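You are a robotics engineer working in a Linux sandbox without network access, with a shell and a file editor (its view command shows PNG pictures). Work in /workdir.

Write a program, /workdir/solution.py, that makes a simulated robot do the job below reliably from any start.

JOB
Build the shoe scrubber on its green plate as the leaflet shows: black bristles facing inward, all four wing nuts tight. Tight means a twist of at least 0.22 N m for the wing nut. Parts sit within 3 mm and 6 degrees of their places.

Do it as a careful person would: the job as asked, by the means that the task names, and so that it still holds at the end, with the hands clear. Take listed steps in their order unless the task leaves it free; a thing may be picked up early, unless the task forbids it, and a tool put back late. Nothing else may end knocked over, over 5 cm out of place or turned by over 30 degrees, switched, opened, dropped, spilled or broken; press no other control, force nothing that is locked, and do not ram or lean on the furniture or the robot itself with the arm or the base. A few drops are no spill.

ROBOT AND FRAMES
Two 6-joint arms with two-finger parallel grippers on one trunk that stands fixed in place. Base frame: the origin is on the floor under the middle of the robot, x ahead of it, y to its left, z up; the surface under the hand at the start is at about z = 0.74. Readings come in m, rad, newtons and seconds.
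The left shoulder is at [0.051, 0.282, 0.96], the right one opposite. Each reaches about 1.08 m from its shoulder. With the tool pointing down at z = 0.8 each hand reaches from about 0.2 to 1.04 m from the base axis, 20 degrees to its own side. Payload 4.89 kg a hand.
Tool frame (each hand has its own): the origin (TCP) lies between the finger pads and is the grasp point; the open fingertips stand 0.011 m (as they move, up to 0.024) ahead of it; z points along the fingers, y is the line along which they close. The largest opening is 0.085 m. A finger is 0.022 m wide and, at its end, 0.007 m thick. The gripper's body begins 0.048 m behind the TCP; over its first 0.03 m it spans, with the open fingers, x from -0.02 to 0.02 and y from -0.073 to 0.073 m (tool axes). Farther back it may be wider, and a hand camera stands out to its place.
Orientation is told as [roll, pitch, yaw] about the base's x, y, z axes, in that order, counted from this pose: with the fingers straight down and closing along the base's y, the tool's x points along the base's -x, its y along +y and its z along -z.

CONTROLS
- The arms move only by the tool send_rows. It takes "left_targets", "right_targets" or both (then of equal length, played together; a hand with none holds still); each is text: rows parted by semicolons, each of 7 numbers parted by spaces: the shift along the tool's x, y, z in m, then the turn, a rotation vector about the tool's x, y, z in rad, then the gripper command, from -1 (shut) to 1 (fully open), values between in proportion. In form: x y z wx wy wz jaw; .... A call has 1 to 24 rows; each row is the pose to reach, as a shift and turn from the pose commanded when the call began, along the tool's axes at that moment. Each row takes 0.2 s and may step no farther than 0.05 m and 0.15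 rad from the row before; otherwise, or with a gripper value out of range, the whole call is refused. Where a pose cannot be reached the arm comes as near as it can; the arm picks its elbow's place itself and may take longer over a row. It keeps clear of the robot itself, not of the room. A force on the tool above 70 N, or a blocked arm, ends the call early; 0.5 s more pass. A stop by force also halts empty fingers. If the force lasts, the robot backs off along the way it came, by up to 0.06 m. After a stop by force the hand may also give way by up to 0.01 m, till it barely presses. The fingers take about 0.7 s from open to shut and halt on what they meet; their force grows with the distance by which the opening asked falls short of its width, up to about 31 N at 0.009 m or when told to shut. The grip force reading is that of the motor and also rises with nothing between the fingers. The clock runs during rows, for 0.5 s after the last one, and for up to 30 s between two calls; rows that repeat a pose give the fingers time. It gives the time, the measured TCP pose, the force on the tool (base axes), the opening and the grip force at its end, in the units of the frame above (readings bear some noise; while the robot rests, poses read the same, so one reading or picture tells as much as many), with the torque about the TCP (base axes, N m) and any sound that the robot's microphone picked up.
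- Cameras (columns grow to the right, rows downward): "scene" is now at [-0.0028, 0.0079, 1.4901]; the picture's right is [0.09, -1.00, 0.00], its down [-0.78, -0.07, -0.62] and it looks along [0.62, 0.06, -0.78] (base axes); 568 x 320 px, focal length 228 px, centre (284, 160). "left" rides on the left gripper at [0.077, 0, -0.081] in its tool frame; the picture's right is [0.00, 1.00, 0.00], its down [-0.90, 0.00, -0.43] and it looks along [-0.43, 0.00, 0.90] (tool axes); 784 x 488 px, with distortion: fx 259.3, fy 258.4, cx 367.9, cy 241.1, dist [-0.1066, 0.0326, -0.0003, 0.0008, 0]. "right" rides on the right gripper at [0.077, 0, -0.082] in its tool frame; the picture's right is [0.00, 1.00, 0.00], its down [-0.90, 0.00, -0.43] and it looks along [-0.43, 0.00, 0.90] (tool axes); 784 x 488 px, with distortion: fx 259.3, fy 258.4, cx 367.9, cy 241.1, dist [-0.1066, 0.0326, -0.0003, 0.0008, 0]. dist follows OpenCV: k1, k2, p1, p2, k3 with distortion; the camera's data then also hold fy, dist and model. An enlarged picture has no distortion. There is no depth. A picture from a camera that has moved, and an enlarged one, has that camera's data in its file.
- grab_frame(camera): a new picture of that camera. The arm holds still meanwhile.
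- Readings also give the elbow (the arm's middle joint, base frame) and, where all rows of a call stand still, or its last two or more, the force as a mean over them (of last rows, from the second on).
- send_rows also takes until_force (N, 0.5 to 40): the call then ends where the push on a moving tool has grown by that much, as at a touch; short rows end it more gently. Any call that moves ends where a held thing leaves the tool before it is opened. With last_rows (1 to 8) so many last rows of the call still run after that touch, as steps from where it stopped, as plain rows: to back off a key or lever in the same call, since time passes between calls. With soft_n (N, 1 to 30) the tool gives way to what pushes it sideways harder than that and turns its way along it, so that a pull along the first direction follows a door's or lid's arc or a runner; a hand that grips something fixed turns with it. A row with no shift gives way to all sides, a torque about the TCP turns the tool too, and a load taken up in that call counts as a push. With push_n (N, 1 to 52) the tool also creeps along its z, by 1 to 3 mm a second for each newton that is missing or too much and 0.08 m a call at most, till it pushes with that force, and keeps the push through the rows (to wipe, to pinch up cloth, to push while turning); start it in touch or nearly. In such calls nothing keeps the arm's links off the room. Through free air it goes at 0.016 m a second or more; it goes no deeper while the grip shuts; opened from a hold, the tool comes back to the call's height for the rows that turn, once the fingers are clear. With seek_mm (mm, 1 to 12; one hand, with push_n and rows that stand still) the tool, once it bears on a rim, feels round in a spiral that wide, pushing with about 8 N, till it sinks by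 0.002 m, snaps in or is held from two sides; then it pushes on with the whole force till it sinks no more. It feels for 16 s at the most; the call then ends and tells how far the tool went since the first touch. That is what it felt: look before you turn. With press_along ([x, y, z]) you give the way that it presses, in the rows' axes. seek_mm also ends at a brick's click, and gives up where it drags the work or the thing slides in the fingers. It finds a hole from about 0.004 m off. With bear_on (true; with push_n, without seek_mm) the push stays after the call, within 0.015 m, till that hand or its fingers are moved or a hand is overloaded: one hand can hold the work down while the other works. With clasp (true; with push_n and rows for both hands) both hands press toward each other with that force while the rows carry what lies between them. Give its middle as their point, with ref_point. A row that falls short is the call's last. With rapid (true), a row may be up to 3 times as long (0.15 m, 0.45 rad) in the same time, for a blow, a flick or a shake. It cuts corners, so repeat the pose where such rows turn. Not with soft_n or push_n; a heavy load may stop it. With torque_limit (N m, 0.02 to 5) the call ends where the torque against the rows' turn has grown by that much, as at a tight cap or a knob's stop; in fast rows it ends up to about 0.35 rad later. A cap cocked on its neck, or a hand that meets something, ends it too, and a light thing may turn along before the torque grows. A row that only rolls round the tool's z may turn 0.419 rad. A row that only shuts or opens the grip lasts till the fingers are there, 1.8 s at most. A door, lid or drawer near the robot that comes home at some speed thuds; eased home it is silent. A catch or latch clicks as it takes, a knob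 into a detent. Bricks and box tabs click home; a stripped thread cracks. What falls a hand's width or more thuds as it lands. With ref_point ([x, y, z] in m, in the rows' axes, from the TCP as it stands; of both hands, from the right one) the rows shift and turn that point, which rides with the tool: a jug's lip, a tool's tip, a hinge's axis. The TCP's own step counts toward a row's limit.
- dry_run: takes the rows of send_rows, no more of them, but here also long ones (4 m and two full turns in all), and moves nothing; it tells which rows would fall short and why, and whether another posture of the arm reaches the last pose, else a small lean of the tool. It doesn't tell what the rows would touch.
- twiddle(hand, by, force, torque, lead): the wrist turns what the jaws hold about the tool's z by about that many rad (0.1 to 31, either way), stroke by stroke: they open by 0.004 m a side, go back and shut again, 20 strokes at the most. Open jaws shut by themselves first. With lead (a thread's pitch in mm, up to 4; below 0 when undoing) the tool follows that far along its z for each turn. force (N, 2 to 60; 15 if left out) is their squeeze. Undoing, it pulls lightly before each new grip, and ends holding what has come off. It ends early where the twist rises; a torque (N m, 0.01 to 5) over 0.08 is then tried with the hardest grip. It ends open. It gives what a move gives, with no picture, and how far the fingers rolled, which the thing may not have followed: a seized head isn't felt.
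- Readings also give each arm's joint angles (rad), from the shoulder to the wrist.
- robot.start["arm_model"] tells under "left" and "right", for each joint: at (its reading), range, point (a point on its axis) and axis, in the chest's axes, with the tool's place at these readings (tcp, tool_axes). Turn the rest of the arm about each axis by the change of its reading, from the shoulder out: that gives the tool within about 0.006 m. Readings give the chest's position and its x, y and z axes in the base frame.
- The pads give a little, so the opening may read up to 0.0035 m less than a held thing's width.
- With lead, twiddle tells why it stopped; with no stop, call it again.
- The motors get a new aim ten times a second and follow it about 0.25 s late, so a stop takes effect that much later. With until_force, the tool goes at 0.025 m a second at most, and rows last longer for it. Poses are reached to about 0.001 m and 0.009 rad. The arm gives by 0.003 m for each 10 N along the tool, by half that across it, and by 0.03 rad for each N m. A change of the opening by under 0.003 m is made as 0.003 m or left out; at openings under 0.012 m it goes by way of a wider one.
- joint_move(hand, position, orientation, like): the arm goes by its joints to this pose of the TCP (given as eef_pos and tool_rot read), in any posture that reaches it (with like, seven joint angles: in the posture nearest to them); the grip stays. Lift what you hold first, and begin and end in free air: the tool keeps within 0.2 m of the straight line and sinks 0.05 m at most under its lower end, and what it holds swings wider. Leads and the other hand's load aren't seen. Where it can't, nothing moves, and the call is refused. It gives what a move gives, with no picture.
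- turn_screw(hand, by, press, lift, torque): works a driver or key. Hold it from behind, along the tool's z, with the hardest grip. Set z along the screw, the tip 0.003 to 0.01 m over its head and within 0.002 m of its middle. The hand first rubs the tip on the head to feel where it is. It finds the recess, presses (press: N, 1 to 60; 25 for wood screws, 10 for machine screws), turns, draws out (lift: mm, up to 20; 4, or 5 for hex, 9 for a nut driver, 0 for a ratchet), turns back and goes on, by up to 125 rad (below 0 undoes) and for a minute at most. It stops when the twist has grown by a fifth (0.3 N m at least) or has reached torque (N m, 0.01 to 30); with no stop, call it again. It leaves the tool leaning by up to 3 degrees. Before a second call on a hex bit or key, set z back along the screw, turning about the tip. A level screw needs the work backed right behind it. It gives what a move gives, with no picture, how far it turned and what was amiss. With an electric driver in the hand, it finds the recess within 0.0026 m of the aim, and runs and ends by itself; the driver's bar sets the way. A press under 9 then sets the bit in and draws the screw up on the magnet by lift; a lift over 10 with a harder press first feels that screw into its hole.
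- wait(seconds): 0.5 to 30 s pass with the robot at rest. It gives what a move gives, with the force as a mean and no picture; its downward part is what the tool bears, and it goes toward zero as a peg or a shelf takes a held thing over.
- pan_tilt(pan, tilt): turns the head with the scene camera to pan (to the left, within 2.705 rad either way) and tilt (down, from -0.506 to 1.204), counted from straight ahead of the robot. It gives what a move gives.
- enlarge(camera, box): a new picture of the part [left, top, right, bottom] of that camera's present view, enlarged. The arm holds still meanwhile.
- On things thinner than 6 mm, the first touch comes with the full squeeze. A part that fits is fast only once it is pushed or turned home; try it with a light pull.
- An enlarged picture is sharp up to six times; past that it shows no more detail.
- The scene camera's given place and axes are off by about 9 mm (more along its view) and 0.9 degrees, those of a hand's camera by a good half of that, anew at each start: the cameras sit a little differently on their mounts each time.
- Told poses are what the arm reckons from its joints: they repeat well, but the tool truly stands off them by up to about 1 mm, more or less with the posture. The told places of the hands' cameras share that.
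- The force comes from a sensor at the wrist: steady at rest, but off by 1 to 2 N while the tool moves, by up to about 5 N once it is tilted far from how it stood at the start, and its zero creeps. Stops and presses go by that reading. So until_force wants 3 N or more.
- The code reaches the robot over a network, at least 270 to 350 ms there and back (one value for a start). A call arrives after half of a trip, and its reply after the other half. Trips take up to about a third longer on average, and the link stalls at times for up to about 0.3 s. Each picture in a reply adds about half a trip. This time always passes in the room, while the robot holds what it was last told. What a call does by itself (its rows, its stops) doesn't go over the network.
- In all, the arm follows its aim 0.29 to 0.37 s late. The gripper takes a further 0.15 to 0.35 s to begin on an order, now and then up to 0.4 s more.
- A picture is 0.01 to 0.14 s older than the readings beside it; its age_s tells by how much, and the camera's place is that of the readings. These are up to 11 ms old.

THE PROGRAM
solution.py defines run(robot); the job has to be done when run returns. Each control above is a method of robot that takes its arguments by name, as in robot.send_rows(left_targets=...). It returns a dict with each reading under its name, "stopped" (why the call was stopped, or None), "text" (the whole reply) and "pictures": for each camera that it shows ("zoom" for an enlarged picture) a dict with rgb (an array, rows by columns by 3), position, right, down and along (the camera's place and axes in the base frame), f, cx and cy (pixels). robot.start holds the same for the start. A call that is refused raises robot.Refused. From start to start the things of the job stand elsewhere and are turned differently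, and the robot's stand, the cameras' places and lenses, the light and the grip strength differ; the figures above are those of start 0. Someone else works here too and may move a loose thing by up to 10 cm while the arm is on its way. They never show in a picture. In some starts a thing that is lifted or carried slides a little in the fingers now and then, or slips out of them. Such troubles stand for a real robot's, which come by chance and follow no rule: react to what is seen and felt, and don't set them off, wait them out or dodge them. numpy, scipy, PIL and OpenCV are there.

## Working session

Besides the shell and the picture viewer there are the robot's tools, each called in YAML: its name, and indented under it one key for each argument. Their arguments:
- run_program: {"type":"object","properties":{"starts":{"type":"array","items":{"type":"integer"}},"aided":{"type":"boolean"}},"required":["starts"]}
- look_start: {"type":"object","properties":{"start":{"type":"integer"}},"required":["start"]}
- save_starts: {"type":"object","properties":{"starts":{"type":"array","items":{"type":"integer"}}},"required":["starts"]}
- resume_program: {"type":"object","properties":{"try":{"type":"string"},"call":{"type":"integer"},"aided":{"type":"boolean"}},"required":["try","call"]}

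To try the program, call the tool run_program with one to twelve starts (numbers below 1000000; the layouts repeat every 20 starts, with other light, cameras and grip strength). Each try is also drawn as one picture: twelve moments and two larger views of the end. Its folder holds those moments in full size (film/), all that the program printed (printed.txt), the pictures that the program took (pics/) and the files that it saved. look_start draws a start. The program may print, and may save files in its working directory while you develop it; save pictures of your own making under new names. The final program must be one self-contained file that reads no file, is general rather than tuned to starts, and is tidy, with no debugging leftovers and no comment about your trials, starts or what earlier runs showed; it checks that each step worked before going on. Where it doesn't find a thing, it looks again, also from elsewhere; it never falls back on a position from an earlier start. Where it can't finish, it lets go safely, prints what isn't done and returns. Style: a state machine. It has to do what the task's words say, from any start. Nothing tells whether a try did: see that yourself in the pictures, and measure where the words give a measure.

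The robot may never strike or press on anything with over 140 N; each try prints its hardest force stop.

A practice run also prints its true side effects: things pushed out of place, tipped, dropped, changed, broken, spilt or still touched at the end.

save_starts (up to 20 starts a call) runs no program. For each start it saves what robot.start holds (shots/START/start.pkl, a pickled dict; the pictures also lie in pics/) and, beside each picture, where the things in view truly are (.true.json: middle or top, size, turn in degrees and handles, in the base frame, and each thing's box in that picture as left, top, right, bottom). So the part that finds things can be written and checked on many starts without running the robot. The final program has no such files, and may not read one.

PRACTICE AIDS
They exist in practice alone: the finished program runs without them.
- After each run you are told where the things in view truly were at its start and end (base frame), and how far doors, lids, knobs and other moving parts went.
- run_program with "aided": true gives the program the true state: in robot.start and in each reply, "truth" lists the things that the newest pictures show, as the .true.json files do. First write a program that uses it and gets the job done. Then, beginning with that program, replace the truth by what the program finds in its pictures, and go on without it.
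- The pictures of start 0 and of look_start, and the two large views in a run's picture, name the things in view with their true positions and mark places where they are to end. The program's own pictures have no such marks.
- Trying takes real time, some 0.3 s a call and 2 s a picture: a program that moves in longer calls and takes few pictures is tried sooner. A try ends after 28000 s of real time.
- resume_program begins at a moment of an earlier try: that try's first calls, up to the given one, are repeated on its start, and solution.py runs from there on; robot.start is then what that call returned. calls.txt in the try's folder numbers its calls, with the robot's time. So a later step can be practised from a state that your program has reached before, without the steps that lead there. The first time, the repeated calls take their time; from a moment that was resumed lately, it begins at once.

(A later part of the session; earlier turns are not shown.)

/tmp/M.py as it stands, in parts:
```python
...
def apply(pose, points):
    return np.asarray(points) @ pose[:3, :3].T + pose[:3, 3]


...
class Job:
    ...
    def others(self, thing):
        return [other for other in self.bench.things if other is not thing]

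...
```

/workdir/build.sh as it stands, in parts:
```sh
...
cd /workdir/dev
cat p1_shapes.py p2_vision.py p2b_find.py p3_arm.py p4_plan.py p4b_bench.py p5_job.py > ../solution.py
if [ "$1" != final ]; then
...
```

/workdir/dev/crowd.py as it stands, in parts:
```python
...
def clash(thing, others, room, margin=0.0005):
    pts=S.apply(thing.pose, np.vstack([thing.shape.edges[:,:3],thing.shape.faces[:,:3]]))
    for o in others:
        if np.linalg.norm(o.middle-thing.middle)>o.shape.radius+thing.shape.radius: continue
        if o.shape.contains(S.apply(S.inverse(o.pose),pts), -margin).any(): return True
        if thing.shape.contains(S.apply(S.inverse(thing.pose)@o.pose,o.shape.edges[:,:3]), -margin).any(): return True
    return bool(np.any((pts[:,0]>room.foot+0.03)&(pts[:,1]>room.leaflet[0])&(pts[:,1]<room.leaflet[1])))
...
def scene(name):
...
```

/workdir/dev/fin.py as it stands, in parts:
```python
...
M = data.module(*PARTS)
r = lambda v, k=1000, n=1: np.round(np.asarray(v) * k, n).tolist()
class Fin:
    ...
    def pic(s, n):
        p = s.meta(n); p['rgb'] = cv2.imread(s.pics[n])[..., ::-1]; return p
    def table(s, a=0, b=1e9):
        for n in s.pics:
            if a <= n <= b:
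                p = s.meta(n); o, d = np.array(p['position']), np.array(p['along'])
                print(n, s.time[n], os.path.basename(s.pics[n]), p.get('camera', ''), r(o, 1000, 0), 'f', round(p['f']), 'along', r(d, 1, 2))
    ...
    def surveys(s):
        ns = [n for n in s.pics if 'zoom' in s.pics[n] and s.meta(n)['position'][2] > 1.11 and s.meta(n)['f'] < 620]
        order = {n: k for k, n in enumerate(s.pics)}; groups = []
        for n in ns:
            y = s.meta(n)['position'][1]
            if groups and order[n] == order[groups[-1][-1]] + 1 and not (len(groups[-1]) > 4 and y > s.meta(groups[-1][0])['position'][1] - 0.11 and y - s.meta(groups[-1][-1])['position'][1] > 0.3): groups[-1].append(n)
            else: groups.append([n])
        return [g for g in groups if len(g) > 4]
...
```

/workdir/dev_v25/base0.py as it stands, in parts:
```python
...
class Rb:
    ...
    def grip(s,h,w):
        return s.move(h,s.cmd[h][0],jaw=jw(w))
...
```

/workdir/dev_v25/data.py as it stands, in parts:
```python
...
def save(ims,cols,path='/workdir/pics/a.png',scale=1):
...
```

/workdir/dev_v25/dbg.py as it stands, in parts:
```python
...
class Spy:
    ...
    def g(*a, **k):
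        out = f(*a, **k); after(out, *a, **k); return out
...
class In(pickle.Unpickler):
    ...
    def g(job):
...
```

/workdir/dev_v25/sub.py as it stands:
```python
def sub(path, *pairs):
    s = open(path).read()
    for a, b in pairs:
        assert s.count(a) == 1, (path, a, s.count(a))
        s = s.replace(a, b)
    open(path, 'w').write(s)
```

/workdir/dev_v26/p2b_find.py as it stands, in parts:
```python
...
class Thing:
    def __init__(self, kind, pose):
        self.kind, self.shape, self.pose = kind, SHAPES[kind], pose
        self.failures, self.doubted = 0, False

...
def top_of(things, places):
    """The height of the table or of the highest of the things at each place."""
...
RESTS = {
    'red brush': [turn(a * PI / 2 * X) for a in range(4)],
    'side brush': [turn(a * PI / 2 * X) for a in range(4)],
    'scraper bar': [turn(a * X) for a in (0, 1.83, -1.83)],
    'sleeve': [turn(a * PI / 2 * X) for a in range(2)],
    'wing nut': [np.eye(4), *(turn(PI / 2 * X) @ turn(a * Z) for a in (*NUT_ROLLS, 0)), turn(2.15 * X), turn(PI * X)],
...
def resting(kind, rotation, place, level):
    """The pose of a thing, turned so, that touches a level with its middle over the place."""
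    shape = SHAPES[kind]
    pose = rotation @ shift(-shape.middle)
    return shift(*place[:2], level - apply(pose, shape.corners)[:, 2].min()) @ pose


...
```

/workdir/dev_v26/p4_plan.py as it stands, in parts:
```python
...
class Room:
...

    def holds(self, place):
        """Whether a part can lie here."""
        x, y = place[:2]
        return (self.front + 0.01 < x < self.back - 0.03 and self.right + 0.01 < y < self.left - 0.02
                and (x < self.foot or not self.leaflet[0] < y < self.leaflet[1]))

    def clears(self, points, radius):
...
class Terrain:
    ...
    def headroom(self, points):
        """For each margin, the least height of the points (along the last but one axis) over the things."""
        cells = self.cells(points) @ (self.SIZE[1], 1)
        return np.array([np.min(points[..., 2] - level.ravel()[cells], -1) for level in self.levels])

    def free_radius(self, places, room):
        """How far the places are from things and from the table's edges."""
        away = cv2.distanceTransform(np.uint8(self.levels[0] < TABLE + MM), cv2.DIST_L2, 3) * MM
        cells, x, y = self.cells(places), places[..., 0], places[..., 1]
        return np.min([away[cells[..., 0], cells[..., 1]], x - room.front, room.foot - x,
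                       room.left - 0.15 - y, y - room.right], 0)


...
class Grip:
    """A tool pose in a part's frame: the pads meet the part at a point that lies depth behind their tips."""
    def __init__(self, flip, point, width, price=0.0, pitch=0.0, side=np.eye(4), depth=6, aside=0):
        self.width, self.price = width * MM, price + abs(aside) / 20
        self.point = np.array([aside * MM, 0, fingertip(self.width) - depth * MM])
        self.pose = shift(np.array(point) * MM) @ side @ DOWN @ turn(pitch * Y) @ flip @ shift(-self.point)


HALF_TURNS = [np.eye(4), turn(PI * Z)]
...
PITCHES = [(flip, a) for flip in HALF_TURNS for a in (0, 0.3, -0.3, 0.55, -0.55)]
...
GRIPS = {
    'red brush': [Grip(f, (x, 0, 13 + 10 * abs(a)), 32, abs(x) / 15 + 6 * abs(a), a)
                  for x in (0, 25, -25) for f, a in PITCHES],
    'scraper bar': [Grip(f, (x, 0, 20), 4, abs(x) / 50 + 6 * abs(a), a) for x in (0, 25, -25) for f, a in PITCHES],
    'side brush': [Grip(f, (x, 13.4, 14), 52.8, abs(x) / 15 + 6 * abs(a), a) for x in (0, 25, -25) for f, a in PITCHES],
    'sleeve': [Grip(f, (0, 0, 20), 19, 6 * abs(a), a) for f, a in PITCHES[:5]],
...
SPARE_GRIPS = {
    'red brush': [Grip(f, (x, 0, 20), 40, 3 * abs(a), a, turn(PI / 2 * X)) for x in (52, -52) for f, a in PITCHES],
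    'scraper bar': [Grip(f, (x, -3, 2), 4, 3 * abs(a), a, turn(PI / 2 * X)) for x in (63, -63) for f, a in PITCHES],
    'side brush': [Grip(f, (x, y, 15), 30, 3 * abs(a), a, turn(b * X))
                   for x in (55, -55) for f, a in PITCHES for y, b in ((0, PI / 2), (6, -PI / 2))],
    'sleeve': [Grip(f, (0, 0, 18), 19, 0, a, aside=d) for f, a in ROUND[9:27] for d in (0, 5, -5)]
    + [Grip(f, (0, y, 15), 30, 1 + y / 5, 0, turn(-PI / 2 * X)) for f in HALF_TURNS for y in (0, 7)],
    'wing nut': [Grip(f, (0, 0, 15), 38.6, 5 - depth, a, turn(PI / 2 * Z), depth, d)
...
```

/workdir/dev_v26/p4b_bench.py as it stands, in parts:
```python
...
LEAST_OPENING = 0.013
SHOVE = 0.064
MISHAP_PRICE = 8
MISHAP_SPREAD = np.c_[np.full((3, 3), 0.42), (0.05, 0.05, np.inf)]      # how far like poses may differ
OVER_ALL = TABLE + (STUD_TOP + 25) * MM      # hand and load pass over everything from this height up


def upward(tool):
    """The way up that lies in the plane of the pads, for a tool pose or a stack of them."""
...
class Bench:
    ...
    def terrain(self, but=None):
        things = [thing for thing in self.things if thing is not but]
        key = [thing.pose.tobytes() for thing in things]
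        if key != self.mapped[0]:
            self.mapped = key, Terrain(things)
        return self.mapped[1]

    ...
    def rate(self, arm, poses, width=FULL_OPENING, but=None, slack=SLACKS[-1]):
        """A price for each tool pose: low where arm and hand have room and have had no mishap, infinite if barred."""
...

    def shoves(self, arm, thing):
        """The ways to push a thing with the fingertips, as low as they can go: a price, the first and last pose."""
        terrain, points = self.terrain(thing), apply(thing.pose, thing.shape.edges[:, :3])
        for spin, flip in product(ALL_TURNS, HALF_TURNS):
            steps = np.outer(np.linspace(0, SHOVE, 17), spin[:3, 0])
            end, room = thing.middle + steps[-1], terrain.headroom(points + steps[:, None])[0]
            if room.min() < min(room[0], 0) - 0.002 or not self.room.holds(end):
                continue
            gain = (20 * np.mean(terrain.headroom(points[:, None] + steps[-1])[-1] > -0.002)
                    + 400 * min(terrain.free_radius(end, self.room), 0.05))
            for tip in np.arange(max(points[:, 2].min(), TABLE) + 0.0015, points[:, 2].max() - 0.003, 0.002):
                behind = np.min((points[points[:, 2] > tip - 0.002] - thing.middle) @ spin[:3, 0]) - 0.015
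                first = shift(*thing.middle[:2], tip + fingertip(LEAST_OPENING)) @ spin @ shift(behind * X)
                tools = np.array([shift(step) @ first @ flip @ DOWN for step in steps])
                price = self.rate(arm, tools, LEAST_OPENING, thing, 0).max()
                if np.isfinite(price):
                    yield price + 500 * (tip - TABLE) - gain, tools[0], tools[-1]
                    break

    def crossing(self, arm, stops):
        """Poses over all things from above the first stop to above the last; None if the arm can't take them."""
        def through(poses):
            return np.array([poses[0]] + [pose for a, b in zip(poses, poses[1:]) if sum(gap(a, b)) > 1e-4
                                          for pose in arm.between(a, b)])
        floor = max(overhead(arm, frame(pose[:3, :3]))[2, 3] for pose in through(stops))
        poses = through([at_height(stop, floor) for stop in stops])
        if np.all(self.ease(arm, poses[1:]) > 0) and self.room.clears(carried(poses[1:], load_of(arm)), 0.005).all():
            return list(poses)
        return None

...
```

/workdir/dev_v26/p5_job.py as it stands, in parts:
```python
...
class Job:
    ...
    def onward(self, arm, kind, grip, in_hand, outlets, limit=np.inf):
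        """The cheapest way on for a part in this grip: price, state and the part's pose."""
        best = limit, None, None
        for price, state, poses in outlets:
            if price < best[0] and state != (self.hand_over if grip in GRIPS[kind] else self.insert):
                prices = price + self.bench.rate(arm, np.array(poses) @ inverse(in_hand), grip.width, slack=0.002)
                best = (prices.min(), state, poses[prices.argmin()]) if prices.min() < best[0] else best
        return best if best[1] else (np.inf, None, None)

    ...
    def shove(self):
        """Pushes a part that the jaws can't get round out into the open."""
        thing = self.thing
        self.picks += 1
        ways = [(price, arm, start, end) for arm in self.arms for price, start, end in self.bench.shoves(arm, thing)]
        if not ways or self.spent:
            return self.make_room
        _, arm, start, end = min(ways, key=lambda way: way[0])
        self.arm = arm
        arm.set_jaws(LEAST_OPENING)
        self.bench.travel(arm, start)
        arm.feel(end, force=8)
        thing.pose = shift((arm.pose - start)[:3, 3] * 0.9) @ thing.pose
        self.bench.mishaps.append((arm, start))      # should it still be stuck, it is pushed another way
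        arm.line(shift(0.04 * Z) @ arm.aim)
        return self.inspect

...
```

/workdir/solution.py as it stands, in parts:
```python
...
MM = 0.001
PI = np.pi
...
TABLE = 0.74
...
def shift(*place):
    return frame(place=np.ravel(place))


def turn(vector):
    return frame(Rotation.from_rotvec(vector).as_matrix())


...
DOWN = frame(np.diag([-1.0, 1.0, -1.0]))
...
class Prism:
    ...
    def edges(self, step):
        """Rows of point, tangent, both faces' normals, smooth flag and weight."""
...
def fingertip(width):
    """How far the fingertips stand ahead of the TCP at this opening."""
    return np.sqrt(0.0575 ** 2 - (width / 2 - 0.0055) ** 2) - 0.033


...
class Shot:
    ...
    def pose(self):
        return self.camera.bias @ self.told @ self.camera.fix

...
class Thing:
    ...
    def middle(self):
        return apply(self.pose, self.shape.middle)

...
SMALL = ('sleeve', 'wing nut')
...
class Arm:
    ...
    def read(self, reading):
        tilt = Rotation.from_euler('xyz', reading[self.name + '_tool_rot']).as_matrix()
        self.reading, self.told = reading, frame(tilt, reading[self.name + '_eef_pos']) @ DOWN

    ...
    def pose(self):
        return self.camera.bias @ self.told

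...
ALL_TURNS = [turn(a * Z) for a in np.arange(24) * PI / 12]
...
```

```bash
cd /workdir/dev; grep -n "holds\|allowed" p*.py; python - <<'EOF'
from sub import sub
sub('p4_plan.py',
('''    def holds(self, place):
        """Whether a part can lie here."""
        x, y = place[:2]
        return (self.front + 0.01 < x < self.back - 0.03 and self.right + 0.01 < y < self.left - 0.02
                and (x < self.foot or not self.leaflet[0] < y < self.leaflet[1]))
''','''    def holds(self, places):
        """Whether a part can lie at a place, or at each of a stack of them."""
        x, y = places[..., 0], places[..., 1]
        return ((self.front + 0.01 < x) & (x < self.back - 0.03) & (self.right + 0.01 < y) & (y < self.left - 0.02)
                & ((x < self.foot) | (y <= self.leaflet[0]) | (y >= self.leaflet[1])))
'''),
('''        self.pose = shift(np.array(point) * MM) @ side @ DOWN @ turn(pitch * Y) @ flip @ shift(-self.point)
''','''        self.pose = shift(np.array(point) * MM) @ side @ DOWN @ turn(pitch * Y) @ flip @ shift(-self.point)
        self.sideways = abs(self.pose[2, 1]) > 0.5      # it pinches the part's top and bottom
'''),
('''    'red brush': [Grip(f, (x, 0, 20), 40, 3 * abs(a), a, turn(PI / 2 * X)) for x in (52, -52) for f, a in PITCHES],
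''','''    'red brush': [Grip(f, (x, 0, 20), 40, 3 * abs(a), a, turn(PI / 2 * X)) for x in (52, -52) for f, a in PITCHES]
    + [Grip(f, (x, 0, 15.5), 32, 5) for x in (58, -58) for f in HALF_TURNS],
'''),
('''                   for x in (55, -55) for f, a in PITCHES for y, b in ((0, PI / 2), (6, -PI / 2))],
''','''                   for x in (55, -55) for f, a in PITCHES for y, b in ((0, PI / 2), (6, -PI / 2))]
    + [Grip(f, (x, 13.4, 14), 52.8, 5) for x in (52, -52) for f in HALF_TURNS],
'''))
sub('p4b_bench.py',
('''            end, room = thing.middle + steps[-1], terrain.headroom(points + steps[:, None])[0]
            if room.min() < min(room[0], 0) - 0.002 or not self.room.holds(end):
                continue
            gain = (20 * np.mean(terrain.headroom(points[:, None] + steps[-1])[-1] > -0.002)
                    + 400 * min(terrain.free_radius(end, self.room), 0.05))
''','''            moved = points + steps[:, None]
            room, inside = terrain.headroom(moved)[0], self.room.holds(moved).sum(1)
            steps = steps[np.logical_and.accumulate((room > min(room[0], 0) - 0.002) & (inside >= inside[0]))]
            end = thing.middle + steps[-1]
            if len(steps) < 8 or not self.room.holds(end):
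                continue
            gain = (20 * np.mean(terrain.headroom(points[:, None] + steps[-1])[-1] > -0.002)
                    + 400 * min(terrain.free_radius(end, self.room), 0.05) + 1.5 * len(steps))
'''))
sub('p2b_find.py',("self.failures, self.doubted = 0, False","self.failures, self.shoves, self.doubted = 0, 0, False"))
sub('p5_job.py',
('''        best = limit, None, None
        for price, state, poses in outlets:
            if price < best[0] and state != (self.hand_over if grip in GRIPS[kind] else self.insert):
''','''        best = limit, None, None
        fits = {self.insert: grip in GRIPS[kind], self.hand_over: grip.sideways, self.set_down: True}
        for price, state, poses in outlets:
            if price < best[0] and fits[state]:
'''),
('''        """Pushes a part that the jaws can't get round out into the open."""
        thing = self.thing
        self.picks += 1
        ways = [(price, arm, start, end) for arm in self.arms for price, start, end in self.bench.shoves(arm, thing)]
        if not ways or self.spent:
            return self.make_room
''','''        """Pushes a part that the jaws can't get round out into the open; after two pushes it is a neighbour's turn."""
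        thing = self.thing
        self.picks += 1
        thing.shoves += 1
        ways = [(price, arm, start, end) for arm in self.arms for price, start, end in self.bench.shoves(arm, thing)]
        if not ways or thing.shoves % 3 == 0 or self.spent:
            return self.make_room
'''))
EOF
cd ..; ./build.sh final; cp solution.py /tmp/v27.py; cd dev; python - <<'EOF'
from fin import *
for k,gs in M.SPARE_GRIPS.items(): print(k, sum(g.sideways for g in gs), len(gs), sum(g.sideways for g in M.GRIPS[k]))
EOF
(timeout 170 python crowd.py /tmp/v27.py 94 84 22 26 50 $(seq 200 2 400) > /tmp/c27a.txt 2>&1 &) ; timeout 170 python crowd.py /tmp/v27.py 11 17 23 33 35 53 65 49 $(seq 201 2 400) > /tmp/c27b.txt 2>&1; sleep 2; sort -n /tmp/c27a.txt /tmp/c27b.txt | cut -c1-220
```

```text
p2_vision.py:55:        if shot.holds(pixels).sum() < 50:
p2_vision.py:57:        self.table_colour = np.median(sample(shot.rgb, pixels[None, shot.holds(pixels)])[0], 0)
p2_vision.py:133:    def holds(self, pixels, border=3):
p2_vision.py:138:        seen = self.holds(self.project(points))
p2_vision.py:352:    return image[(*layer, rows, columns)] * shot.holds(pixels, 0)
p2b_find.py:213:def find(kind, shots, known, doubted, allowed, most, poorest=0.55):
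p2b_find.py:214:    """Up to so many further things of a kind, in places that are allowed; at last also askew or on other things.
p2b_find.py:225:                                                     else blobs(kind, shot, masks, known)) if allowed(clue[0])]
p4_plan.py:26:    def holds(self, place):
p4b_bench.py:23:    """Points on what the hand holds, in the tool's frame."""
p4b_bench.py:106:            if room.min() < min(room[0], 0) - 0.002 or not self.room.holds(end):
p5_job.py:222:            known += find(kind, shots, known, doubted, self.bench.room.holds, wanted) if wanted > 0 else []
p5_job.py:225:                known += find(seat.kind, shots, known, doubted, self.bench.room.holds, 1, 0.3)
red brush 20 24 0
scraper bar 20 20 0
side brush 40 44 0
sleeve 4 58 0
wing nut 0 600 0
11 OK  red brush 1 6 ['down:red brush', 'insert', 'insert'] 6 s
17 OK  wing nut 11 12 ['shove:wing nut 62', 'down:wing nut', 'down:wing nut', 'insert'] 12 s
22 OK  wing nut 11 3 ['shove:wing nut 62', 'down:wing nut', 'insert'] 9 s
23 OK  red brush 0 2 ['insert', 'down:red brush', 'insert', 'insert'] 9 s
26 OK  wing nut 12 1 ['shove:wing nut 64', 'down:wing nut', 'insert'] 9 s
33 OK  wing nut 13 11 ['shove:wing nut 62', 'down:wing nut', 'insert'] 8 s
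35 OK  red brush 1 2 ['down:red brush', 'insert', 'insert'] 5 s
49 OK  red brush 0 9 ['insert', 'down:red brush', 'insert', 'insert'] 8 s
50 OK  wing nut 11 5 ['shove:wing nut 64', 'down:wing nut', 'insert'] 9 s
53 OK  wing nut 11 6 ['shove:wing nut 62', 'down:wing nut', 'down:wing nut', 'insert'] 12 s
65 OK  red brush 1 0 ['down:red brush', 'insert', 'insert'] 6 s
84 OK  side brush 9 4 ['shove:side brush 62', 'insert', 'insert'] 6 s
94 OK  red brush 0 7 ['insert', 'down:red brush', 'insert', 'insert'] 9 s
200 OK  red brush 0 8 ['insert', 'down:red brush', 'insert', 'insert'] 9 s
201 OK  scraper bar 3 1 ['insert', 'handover'] 5 s
202 OK  red brush 1 1 ['insert', 'insert'] 4 s
204 OK  wing nut 11 10 ['down:wing nut', 'down:wing nut', 'insert'] 10 s
205 OK  sleeve 7 11 ['insert'] 2 s
207 OK  red brush 1 8 ['insert', 'insert'] 5 s
210 OK  scraper bar 3 6 ['insert', 'handover'] 5 s
211 OK  red brush 1 12 ['down:red brush', 'insert', 'insert'] 6 s
212 OK  red brush 0 3 ['insert', 'insert', 'insert'] 8 s
213 OK  red brush 1 3 ['insert', 'insert'] 4 s
214 OK  red brush 0 11 ['insert', 'insert', 'insert'] 8 s
215 OK  wing nut 13 13 ['down:wing nut', 'down:wing nut', 'insert'] 9 s
217 OK  wing nut 11 0 ['down:wing nut', 'insert'] 5 s
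219 OK  red brush 1 11 ['insert', 'insert'] 4 s
220 OK  wing nut 11 3 ['down:wing nut', 'insert'] 6 s
221 OK  scraper bar 4 1 ['shove:scraper bar 0', 'shove:scraper bar 0', 'down:side brush', 'insert'] 15 s
222 OK  sleeve 5 9 ['insert'] 2 s
223 OK  scraper bar 4 4 ['insert'] 2 s
224 OK  wing nut 12 9 ['down:wing nut', 'down:wing nut', 'insert'] 9 s
225 OK  wing nut 12 9 ['shove:wing nut 62', 'down:wing nut', 'insert'] 8 s
226 OK  wing nut 13 2 ['shove:wing nut 64', 'down:wing nut', 'insert'] 8 s
227 OK  sleeve 5 4 ['insert'] 2 s
228 OK  side brush 9 4 ['insert', 'insert'] 3 s
229 OK  sleeve 7 9 ['insert'] 2 s
231 OK  red brush 2 1 ['insert'] 2 s
232 OK  side brush 9 4 ['shove:side brush 62', 'shove:side brush 62', 'insert', 'insert'] 7 s
233 OK  red brush 1 13 ['insert', 'insert'] 4 s
234 OK  sleeve 5 9 ['insert'] 2 s
240 OK  wing nut 13 11 ['shove:wing nut 64', 'down:wing nut', 'insert'] 8 s
241 OK  sleeve 5 9 ['insert'] 2 s
242 OK  wing nut 11 7 ['shove:wing nut 62', 'down:wing nut', 'insert'] 9 s
249 OK  side brush 10 11 ['insert'] 2 s
251 OK  red brush 1 2 ['insert', 'insert'] 4 s
252 OK  wing nut 12 4 ['down:wing nut', 'insert'] 6 s
255 OK  red brush 1 10 ['insert', 'insert'] 5 s
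256 OK  sleeve 5 1 ['insert'] 2 s
257 OK  wing nut 11 13 ['down:wing nut', 'insert'] 5 s
258 OK  sleeve 6 1 ['down:sleeve', 'insert'] 4 s
259 OK  red brush 2 5 ['insert'] 2 s
261 OK  sleeve 6 4 ['insert'] 2 s
262 OK  wing nut 11 5 ['shove:wing nut 62', 'down:wing nut', 'insert'] 9 s
```

```bash
cd /workdir/dev; cat > t72.py <<'EOF'
from fin import *
F=Fin('037_start100')
S=F.surveys(); print([(g[0],g[-1]) for g in S]); print(max(F.pics))
F.table(S[-3][0]-40,1e9)
EOF
python t72.py
```

```text
[(48, 63), (79, 94), (557, 573), (599, 615), (639, 655), (680, 696), (743, 759), (867, 883), (1039, 1054), (1068, 1083), (1096, 1111)]
1204
1026 2430.5 1094_zoom.png  [642.0, 144.0, 1027.0] f 1368 along [0.29, 0.31, -0.9]
1029 2438.7 1097_zoom.png  [433.0, 72.0, 927.0] f 1353 along [0.3, -0.31, -0.9]
1032 2445.2 1100_zoom.png  [432.0, -35.0, 926.0] f 1170 along [0.3, 0.31, -0.9]
1039 2461.6 1107_zoom.png  [391.0, 234.0, 1138.0] f 466 along [0.43, -0.0, -0.9]
1041 2465.0 1109_zoom.png  [661.0, 232.0, 1137.0] f 468 along [0.43, -0.0, -0.9]
1043 2468.2 1111_zoom.png  [661.0, 472.0, 1138.0] f 464 along [0.43, 0.0, -0.9]
1045 2471.6 1113_zoom.png  [391.0, 472.0, 1137.0] f 464 along [0.43, 0.0, -0.9]
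1048 2478.6 1116_zoom.png  [390.0, -9.0, 1136.0] f 476 along [0.43, 0.0, -0.9]
1050 2482.0 1118_zoom.png  [661.0, -10.0, 1136.0] f 475 along [0.43, 0.0, -0.9]
1052 2485.2 1120_zoom.png  [660.0, -250.0, 1137.0] f 476 along [0.43, 0.0, -0.9]
1054 2488.6 1122_zoom.png  [390.0, -249.0, 1137.0] f 476 along [0.43, 0.0, -0.9]
1058 2502.0 1126_zoom.png  [433.0, 72.0, 927.0] f 1368 along [0.3, -0.31, -0.9]
1061 2508.2 1129_zoom.png  [415.0, -10.0, 926.0] f 961 along [0.4, 0.17, -0.9]
1068 2524.3 1136_zoom.png  [300.0, 282.0, 1138.0] f 467 along [0.43, 0.0, -0.9]
1070 2527.8 1138_zoom.png  [570.0, 282.0, 1138.0] f 468 along [0.43, 0.0, -0.9]
1072 2531.0 1140_zoom.png  [570.0, 522.0, 1137.0] f 466 along [0.43, 0.0, -0.9]
1074 2534.4 1142_zoom.png  [300.0, 523.0, 1137.0] f 466 along [0.43, 0.0, -0.9]
1077 2540.8 1146_zoom.png  [300.0, -59.0, 1137.0] f 478 along [0.43, 0.0, -0.9]
1079 2544.3 1148_zoom.png  [571.0, -60.0, 1138.0] f 478 along [0.43, 0.0, -0.9]
1081 2547.5 1150_zoom.png  [570.0, -299.0, 1137.0] f 478 along [0.43, 0.0, -0.9]
1083 2550.9 1152_zoom.png  [300.0, -299.0, 1136.0] f 476 along [0.43, 0.0, -0.9]
1087 2563.6 1156_zoom.png  [430.0, 72.0, 926.0] f 1370 along [0.3, -0.31, -0.9]
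1089 2568.6 1158_zoom.png  [448.0, -69.0, 973.0] f 1445 along [0.16, 0.4, -0.9]
1096 2585.6 1165_zoom.png  [450.0, 191.0, 1138.0] f 467 along [0.43, 0.0, -0.9]
1098 2588.8 1167_zoom.png  [661.0, 192.0, 1126.0] f 473 along [0.56, 0.01, -0.83]
1100 2592.0 1169_zoom.png  [662.0, 432.0, 1126.0] f 472 along [0.56, 0.0, -0.83]
1102 2595.2 1171_zoom.png  [450.0, 433.0, 1137.0] f 462 along [0.43, 0.0, -0.9]
1105 2602.9 1174_zoom.png  [451.0, 31.0, 1136.0] f 476 along [0.43, 0.0, -0.9]
1107 2606.2 1176_zoom.png  [662.0, 31.0, 1125.0] f 479 along [0.56, 0.0, -0.83]
1109 2609.4 1178_zoom.png  [661.0, -210.0, 1126.0] f 481 along [0.56, 0.0, -0.83]
1111 2612.6 1180_zoom.png  [450.0, -209.0, 1138.0] f 478 along [0.43, 0.0, -0.9]
1115 2627.1 1184_zoom.png  [431.0, 72.0, 926.0] f 1364 along [0.3, -0.31, -0.9]
1118 2635.3 1187_zoom.png  [381.0, -34.0, 903.0] f 1171 along [0.56, 0.31, -0.77]
1123 2652.2 1192_zoom.png  [558.0, 37.0, 901.0] f 1401 along [-0.42, -0.1, -0.9]
1130 2668.6 1199_zoom.png  [618.0, 39.0, 972.0] f 936 along [0.41, -0.13, -0.9]
1131 2669.1 1200_zoom.png  [618.0, 40.0, 972.0] f 314 along [0.41, -0.13, -0.9]
1132 2669.8 1201_zoom.png  [618.0, 40.0, 972.0] f 1521 along [0.41, -0.13, -0.9]
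1204 2829.0 1275_zoom.png  [634.0, -42.0, 1028.0] f 1368 along [0.3, 0.31, -0.9]
```

```bash
cd /workdir/dev; cat > t73.py <<'EOF'
from fin import *
F=Fin('037_start100')
ims=[F.pic(n)['rgb'] for n in (1029,1032,1039,1058,1061,1087,1089,1115,1118)]
data.save([np.ascontiguousarray(i) for i in ims],3,'/workdir/pics/a.png',0.7)
EOF
python t73.py
```

```text
(no output)
```

View /workdir/pics/a.png

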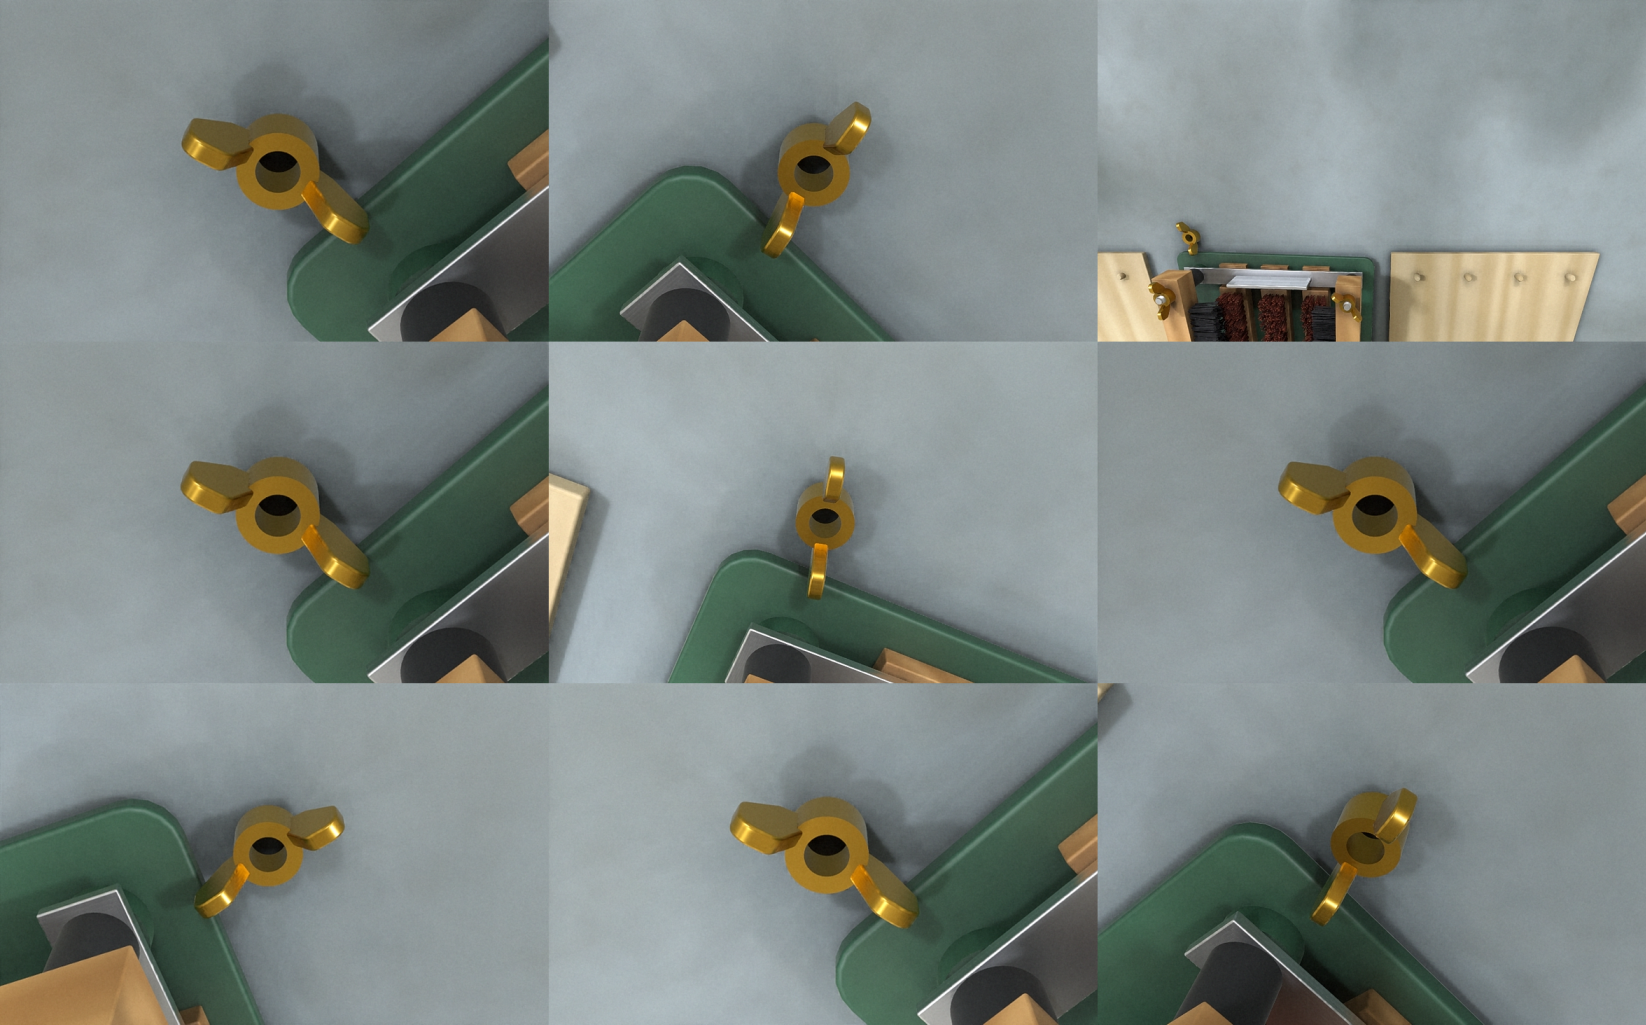

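```bash
cd /workdir/dev; grep -n "^RESTS" -A16 p2b_find.py; cat > crowd2.py <<'EOF'
"""A small part lies right beside the plate."""
from crowd import *
def trial2(seed):
    rng=np.random.default_rng(seed)
    names=sorted(os.path.basename(f)[4:-4] for f in glob.glob('/tmp/lay_*.pkl'))
    job=scene(names[seed%len(names)])
    n=int(rng.choice([7,8,11,13,14,14]))
    for seat in job.seats[:n]:
        c=[t for t in job.loose if t.kind==seat.kind]
        t=c[rng.integers(len(c))] if c else S.Thing(seat.kind,np.eye(4))
        if not c: job.bench.things.append(t)
        t.pose=job.plate.pose@seat.pose@(S.turn(rng.uniform(0,3)*S.Z) if seat.kind in S.SMALL else np.eye(4)); seat.thing=t
    kind=job.seats[n].kind; c=[t for t in job.loose if t.kind==kind]
    if not c: return None
    t=c[0]
    for o in c[1:]: job.bench.things.remove(o)
    for k in range(200):
        local=np.array([rng.uniform(-.15,.15),rng.uniform(-.14,.14),0])
        if np.min(np.linalg.norm(np.abs(local[:2])-(.093,.083)))>0.065: continue
        at=S.apply(job.plate.pose,local); ri=rng.integers(len(S.RESTS[kind]))
        g=S.top_of([o for o in job.bench.things if o.kind in('tray','plate')],at[None])[0]
        if g>0.752 or (abs(local[0])<.1 and abs(local[1])<.09): continue
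        t.pose=S.resting(kind,S.turn(rng.uniform(0,6.28)*S.Z)@S.RESTS[kind][ri],at,g)
        if not clash(t,job.others(t),job.bench.room) and job.bench.room.holds(t.middle): break
    else: return
    t0=time.time(); import io, contextlib
    state=job.choose; rel=t.middle-job.plate.pose[:3,3]
    with contextlib.redirect_stdout(io.StringIO()):
        while state:
            try: state=state()
            except S.Trouble as e: job.troubles+=3; state=job.recover
    print(seed,'OK ' if job.done else 'BAD',kind,n,'rest',ri,r(rel,1000,0),r(local,1000,0),job.log,round(time.time()-t0),'s',flush=True)
if __name__=='__main__':
    for seed in map(int,sys.argv[2:]): trial2(seed)
EOF
(timeout 170 python crowd2.py /tmp/v27.py $(seq 0 2 100) > /tmp/c27a.txt 2>&1 &) ; timeout 170 python crowd2.py /tmp/v27.py $(seq 1 2 100) > /tmp/c27b.txt 2>&1; sleep 2; sort -n /tmp/c27a.txt /tmp/c27b.txt | cut -c1-220
```

```text
37:RESTS = {
38-    'red brush': [turn(a * PI / 2 * X) for a in range(4)],
39-    'side brush': [turn(a * PI / 2 * X) for a in range(4)],
40-    'scraper bar': [turn(a * X) for a in (0, 1.83, -1.83)],
41-    'sleeve': [turn(a * PI / 2 * X) for a in range(2)],
42-    'wing nut': [np.eye(4), *(turn(PI / 2 * X) @ turn(a * Z) for a in (*NUT_ROLLS, 0)), turn(2.15 * X), turn(PI * X)],
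43-}
44-# Small parts may also lean on an edge, at any angle.
45-ASKEW = {**RESTS, 'sleeve': [turn(a * PI / 12 * X) for a in range(12)],
46-         'wing nut': [turn(a * PI / 8 * X) @ turn(b * PI / 8 * Z) for a in range(9) for b in range(8)]}
47-TELLTALES = {'side brush': 'black', 'red brush': 'red', 'wing nut': 'brass', 'sleeve': 'black', 'scraper bar': 'steel'}
48-SMALL = ('sleeve', 'wing nut')
49-
50-
51-def resting(kind, rotation, place, level):
52-    """The pose of a thing, turned so, that touches a level with its middle over the place."""
53-    shape = SHAPES[kind]
0 BAD wing nut 14 rest 0 [-69.0, -138.0, 11.0] [-140.0, 64.0, 0.0] ['T', 'T'] 7 s
1 BAD wing nut 11 rest 5 [-37.0, -114.0, 21.0] [-115.0, 35.0, 0.0] ['T', 'T'] 14 s
2 BAD wing nut 14 rest 0 [112.0, 57.0, 21.0] [115.0, 50.0, 0.0] ['T', 'T'] 9 s
3 BAD wing nut 14 rest 1 [-36.0, 114.0, 18.0] [118.0, 24.0, 0.0] ['T', 'T'] 9 s
4 OK  wing nut 14 rest 5 [-153.0, -104.0, 11.0] [141.0, 120.0, 0.0] ['down:wing nut', 'down:wing nut', 'down:wing nut', 'insert'] 13 s
5 BAD wing nut 14 rest 1 [-109.0, 144.0, 17.0] [142.0, 111.0, 0.0] ['shove:wing nut 32', 'T', 'T'] 13 s
6 BAD wing nut 11 rest 5 [101.0, 49.0, 21.0] [38.0, -106.0, 0.0] ['T', 'T'] 10 s
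7 OK  wing nut 14 rest 5 [-145.0, 83.0, 11.0] [147.0, -80.0, 0.0] ['down:wing nut', 'down:wing nut', 'down:wing nut', 'down:wing nut', 'insert'] 16 s
8 OK  wing nut 14 rest 0 [132.0, -71.0, 11.0] [-65.0, -135.0, 0.0] ['insert'] 3 s
9 BAD wing nut 11 rest 1 [-98.0, -145.0, 8.0] [-148.0, 93.0, 0.0] ['T', 'T'] 8 s
10 BAD wing nut 14 rest 2 [109.0, 38.0, 18.0] [40.0, -108.0, 0.0] ['T', 'T'] 8 s
11 OK  sleeve 7 rest 1 [135.0, -113.0, 9.0] [128.0, -120.0, 0.0] ['down:sleeve', 'down:sleeve', 'insert'] 6 s
12 BAD wing nut 13 rest 2 [-130.0, 38.0, 8.0] [51.0, 125.0, 0.0] ['T', 'T'] 10 s
13 OK  wing nut 14 rest 0 [-142.0, -30.0, 11.0] [138.0, 45.0, 0.0] ['insert'] 3 s
14 BAD sleeve 7 rest 1 [130.0, -105.0, 9.0] [-103.0, -132.0, 0.0] ['T', 'T'] 8 s
15 BAD wing nut 14 rest 5 [18.0, 119.0, 21.0] [117.0, -31.0, 0.0] ['T', 'T'] 13 s
16 OK  wing nut 13 rest 4 [-146.0, -43.0, 7.0] [145.0, 46.0, 0.0] ['down:wing nut', 'down:wing nut', 'down:wing nut', 'insert'] 12 s
17 OK  wing nut 14 rest 2 [83.0, -152.0, 17.0] [-148.0, -90.0, 0.0] ['down:wing nut', 'down:wing nut', 'insert'] 9 s
18 OK  wing nut 14 rest 0 [141.0, 81.0, 11.0] [86.0, -138.0, 0.0] ['down:wing nut', 'insert'] 6 s
19 BAD wing nut 13 rest 2 [40.0, 135.0, 8.0] [136.0, -37.0, 0.0] ['T', 'T'] 7 s
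20 OK  wing nut 14 rest 1 [-121.0, -132.0, 8.0] [-128.0, -125.0, 0.0] ['down:wing nut', 'insert'] 6 s
21 OK  sleeve 8 rest 1 [-116.0, -129.0, 9.0] [-116.0, 128.0, 0.0] ['down:sleeve', 'insert'] 4 s
22 BAD wing nut 14 rest 0 [110.0, -70.0, 21.0] [-117.0, 57.0, 0.0] ['T', 'T'] 10 s
23 OK  sleeve 7 rest 0 [121.0, -47.0, 15.0] [-45.0, -122.0, 0.0] ['insert'] 2 s
24 BAD wing nut 11 rest 0 [61.0, -132.0, 11.0] [-138.0, -47.0, 0.0] ['T', 'T'] 7 s
25 BAD wing nut 13 rest 5 [108.0, -51.0, 21.0] [-109.0, 49.0, 0.0] ['T', 'T'] 11 s
26 BAD wing nut 14 rest 2 [50.0, 102.0, 18.0] [104.0, -46.0, 0.0] ['T', 'T'] 10 s
27 OK  sleeve 7 rest 1 [140.0, 82.0, 9.0] [87.0, -137.0, 0.0] ['down:sleeve', 'down:sleeve', 'insert'] 5 s
28 BAD wing nut 13 rest 0 [47.0, 138.0, 11.0] [139.0, -44.0, 0.0] ['T', 'T'] 7 s
29 BAD wing nut 14 rest 3 [106.0, 43.0, 18.0] [108.0, 37.0, 0.0] ['T', 'T'] 11 s
30 OK  sleeve 7 rest 1 [37.0, 115.0, 19.0] [110.0, -49.0, 0.0] ['down:sleeve', 'down:sleeve', 'insert'] 5 s
31 BAD wing nut 13 rest 2 [125.0, 47.0, 18.0] [-119.0, -60.0, 0.0] ['T', 'T'] 8 s
32 OK  wing nut 14 rest 3 [127.0, -107.0, 8.0] [-104.0, -129.0, 0.0] ['down:wing nut', 'down:wing nut', 'insert'] 10 s
33 BAD wing nut 14 rest 4 [131.0, -110.0, 7.0] [-124.0, -119.0, 0.0] ['T', 'T'] 9 s
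34 OK  sleeve 7 rest 0 [-89.0, -105.0, 25.0] [87.0, 107.0, 0.0] ['insert'] 2 s
35 OK  sleeve 7 rest 1 [-139.0, -95.0, 9.0] [-101.0, 134.0, 0.0] ['down:sleeve', 'insert'] 4 s
36 BAD wing nut 11 rest 1 [-120.0, 52.0, 8.0] [47.0, 122.0, 0.0] ['T', 'T'] 10 s
37 OK  sleeve 7 rest 0 [123.0, 59.0, 15.0] [62.0, -122.0, 0.0] ['insert'] 2 s
38 OK  sleeve 8 rest 1 [-112.0, 17.0, 19.0] [-110.0, 23.0, 0.0] ['down:sleeve', 'insert'] 4 s
39 BAD wing nut 14 rest 2 [-96.0, 134.0, 8.0] [143.0, 82.0, 0.0] ['T', 'T'] 6 s
40 BAD wing nut 13 rest 3 [140.0, 36.0, 8.0] [-136.0, -51.0, 0.0] ['T', 'T'] 8 s
```

```bash
cd /workdir/dev; python - <<'EOF'
import re
s=open('p4b_bench.py').read()
a=s.index('    def shoves(self, arm, thing):'); b=s.index('    def crossing(self, arm, stops):')
s=s[:a]+'''    def slides(self, thing, points):
        """The ways that a thing can slide over the table: a turn toward the way, the steps along it, their worth."""
        terrain = self.terrain(thing)
        for spin in ALL_TURNS:
            steps = np.outer(np.linspace(0, SHOVE, 17), spin[:3, 0])
            moved = points + steps[:, None]
            room, inside = terrain.headroom(moved)[0], self.room.holds(moved).sum(1)
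            steps = steps[np.logical_and.accumulate((room > min(room[0], 0) - 0.002) & (inside >= inside[0]))]
            end = thing.middle + steps[-1]
            if len(steps) > 7 and self.room.holds(end):
                yield spin, steps, (20 * np.mean(terrain.headroom(points[:, None] + steps[-1])[-1] > -0.002)
                                    + 400 * min(terrain.free_radius(end, self.room), 0.05) + 1.5 * len(steps)
                                    + 200 * min(np.linalg.norm((end - self.plate.middle)[:2]), 0.2))

    def shoves(self, arm, thing):
        """The ways to push a thing with the fingertips, as low as they can go: a price, the first and last pose."""
        points = apply(thing.pose, thing.shape.edges[:, :3])
        tips = np.linspace(max(points[:, 2].min(), TABLE) + 0.0015, points[:, 2].max() - 0.003, 7)
        pushers = PUSHERS + (LEANING_PUSHERS if thing.kind in SMALL else [])
        prices = np.add.outer(500 * (tips - TABLE), [price for price, _ in pushers]).ravel()
        for spin, steps, worth in self.slides(thing, points):
            rears = [np.min((points[points[:, 2] > tip - 0.002] - thing.middle) @ spin[:3, 0]) for tip in tips]
            starts = np.array([shift(*thing.middle[:2], tip) @ spin @ shift(rear * X) @ pusher
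                               for tip, rear in zip(tips, rears) for _, pusher in pushers])
            rated = prices + self.rate(arm, starts, LEAST_OPENING, thing, 0)
            for k in np.argsort(rated)[:min(5, np.isfinite(rated).sum())]:
                tools = np.array([shift(step) @ starts[k] for step in steps])
                price = self.rate(arm, tools, LEAST_OPENING, thing, 0).max()
                if np.isfinite(price):
                    yield price + prices[k] - worth, tools[0], tools[-1]
                    break

'''+s[b:]
s=s.replace('''SHOVE = 0.064
''','''SHOVE = 0.064
# Prices and tool poses for a push along x: with the fingers' edges, or with a finger's back and the hand leaning aside.
PUSHERS = [(0, shift(-0.015, 0, fingertip(LEAST_OPENING)) @ flip @ DOWN) for flip in HALF_TURNS]
LEANING_PUSHERS = [(6 + 500 * abs(aside), shift(-0.024, aside, 0.008 * abs(np.sin(lean))) @ turn(lean * X)
                    @ shift(fingertip(LEAST_OPENING) * Z) @ turn(PI / 2 * Z) @ flip @ DOWN)
                   for aside in (0, 0.006, -0.006, 0.012, -0.012) for flip, lean in PITCHES]
''')
open('p4b_bench.py','w').write(s)
EOF
cd ..; ./build.sh final; cp solution.py /tmp/v27.py; cd dev
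(timeout 200 python crowd2.py /tmp/v27.py 0 2 6 10 12 14 22 24 26 28 36 40  > /tmp/c27a.txt 2>&1 &) ; timeout 200 python crowd2.py /tmp/v27.py 1 3 5 9 15 19 25 29 31 33 39 > /tmp/c27b.txt 2>&1; sleep 2; sort -n /tmp/c27a.txt /tmp/c27b.txt | cut -c1-260
```

```text
0 OK  wing nut 14 rest 0 [-69.0, -138.0, 11.0] [-140.0, 64.0, 0.0] ['shove:wing nut 64', 'insert'] 5 s
1 OK  wing nut 11 rest 5 [-37.0, -114.0, 21.0] [-115.0, 35.0, 0.0] ['shove:wing nut 62', 'shove:wing nut 62', 'down:wing nut', 'down:wing nut', 'insert'] 15 s
2 OK  wing nut 14 rest 0 [112.0, 57.0, 21.0] [115.0, 50.0, 0.0] ['shove:wing nut 64', 'shove:wing nut 62', 'down:wing nut', 'insert'] 10 s
3 BAD wing nut 14 rest 1 [-36.0, 114.0, 18.0] [118.0, 24.0, 0.0] ['shove:wing nut 42', 'shove:wing nut 2', 'T', 'shove:wing nut 0', 'shove:wing nut 0', 'T'] 18 s
5 OK  wing nut 14 rest 1 [-109.0, 144.0, 17.0] [142.0, 111.0, 0.0] ['shove:wing nut 62', 'down:wing nut', 'insert'] 9 s
6 OK  wing nut 11 rest 5 [101.0, 49.0, 21.0] [38.0, -106.0, 0.0] ['shove:wing nut 62', 'down:wing nut', 'down:wing nut', 'down:wing nut', 'insert'] 15 s
9 OK  wing nut 11 rest 1 [-98.0, -145.0, 8.0] [-148.0, 93.0, 0.0] ['shove:wing nut 62', 'down:wing nut', 'insert'] 8 s
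10 OK  wing nut 14 rest 2 [109.0, 38.0, 18.0] [40.0, -108.0, 0.0] ['shove:wing nut 64', 'shove:wing nut 62', 'T', 'shove:wing nut 64', 'down:wing nut', 'down:wing nut', 'insert'] 21 s
12 OK  wing nut 13 rest 2 [-130.0, 38.0, 8.0] [51.0, 125.0, 0.0] ['shove:wing nut 64', 'down:wing nut', 'insert'] 9 s
14 OK  sleeve 7 rest 1 [130.0, -105.0, 9.0] [-103.0, -132.0, 0.0] ['shove:sleeve 62', 'down:sleeve', 'down:sleeve', 'insert'] 7 s
15 OK  wing nut 14 rest 5 [18.0, 119.0, 21.0] [117.0, -31.0, 0.0] ['shove:wing nut 62', 'shove:wing nut 62', 'down:wing nut', 'down:wing nut', 'down:wing nut', 'down:wing nut', 'insert'] 23 s
19 OK  wing nut 13 rest 2 [40.0, 135.0, 8.0] [136.0, -37.0, 0.0] ['shove:wing nut 64', 'shove:wing nut 64', 'T', 'shove:wing nut 62', 'shove:wing nut 62', 'down:wing nut', 'insert'] 20 s
22 BAD wing nut 14 rest 0 [110.0, -70.0, 21.0] [-117.0, 57.0, 0.0] ['T', 'T'] 7 s
24 OK  wing nut 11 rest 0 [61.0, -132.0, 11.0] [-138.0, -47.0, 0.0] ['shove:wing nut 64', 'down:wing nut', 'insert'] 7 s
25 BAD wing nut 13 rest 5 [108.0, -51.0, 21.0] [-109.0, 49.0, 0.0] ['T', 'T'] 8 s
26 BAD wing nut 14 rest 2 [50.0, 102.0, 18.0] [104.0, -46.0, 0.0] ['T', 'T'] 8 s
28 OK  wing nut 13 rest 0 [47.0, 138.0, 11.0] [139.0, -44.0, 0.0] ['shove:wing nut 62', 'insert'] 4 s
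29 BAD wing nut 14 rest 3 [106.0, 43.0, 18.0] [108.0, 37.0, 0.0] ['T', 'T'] 8 s
31 BAD wing nut 13 rest 2 [125.0, 47.0, 18.0] [-119.0, -60.0, 0.0] ['T', 'T'] 7 s
33 OK  wing nut 14 rest 4 [131.0, -110.0, 7.0] [-124.0, -119.0, 0.0] ['shove:wing nut 62', 'down:wing nut', 'down:wing nut', 'insert'] 10 s
36 OK  wing nut 11 rest 1 [-120.0, 52.0, 8.0] [47.0, 122.0, 0.0] ['shove:wing nut 62', 'shove:wing nut 62', 'T', 'shove:wing nut 62', 'down:wing nut', 'insert'] 19 s
39 OK  wing nut 14 rest 2 [-96.0, 134.0, 8.0] [143.0, 82.0, 0.0] ['shove:wing nut 62', 'down:wing nut', 'insert'] 6 s
40 OK  wing nut 13 rest 3 [140.0, 36.0, 8.0] [-136.0, -51.0, 0.0] ['shove:wing nut 62', 'down:wing nut', 'down:wing nut', 'insert'] 12 s
```

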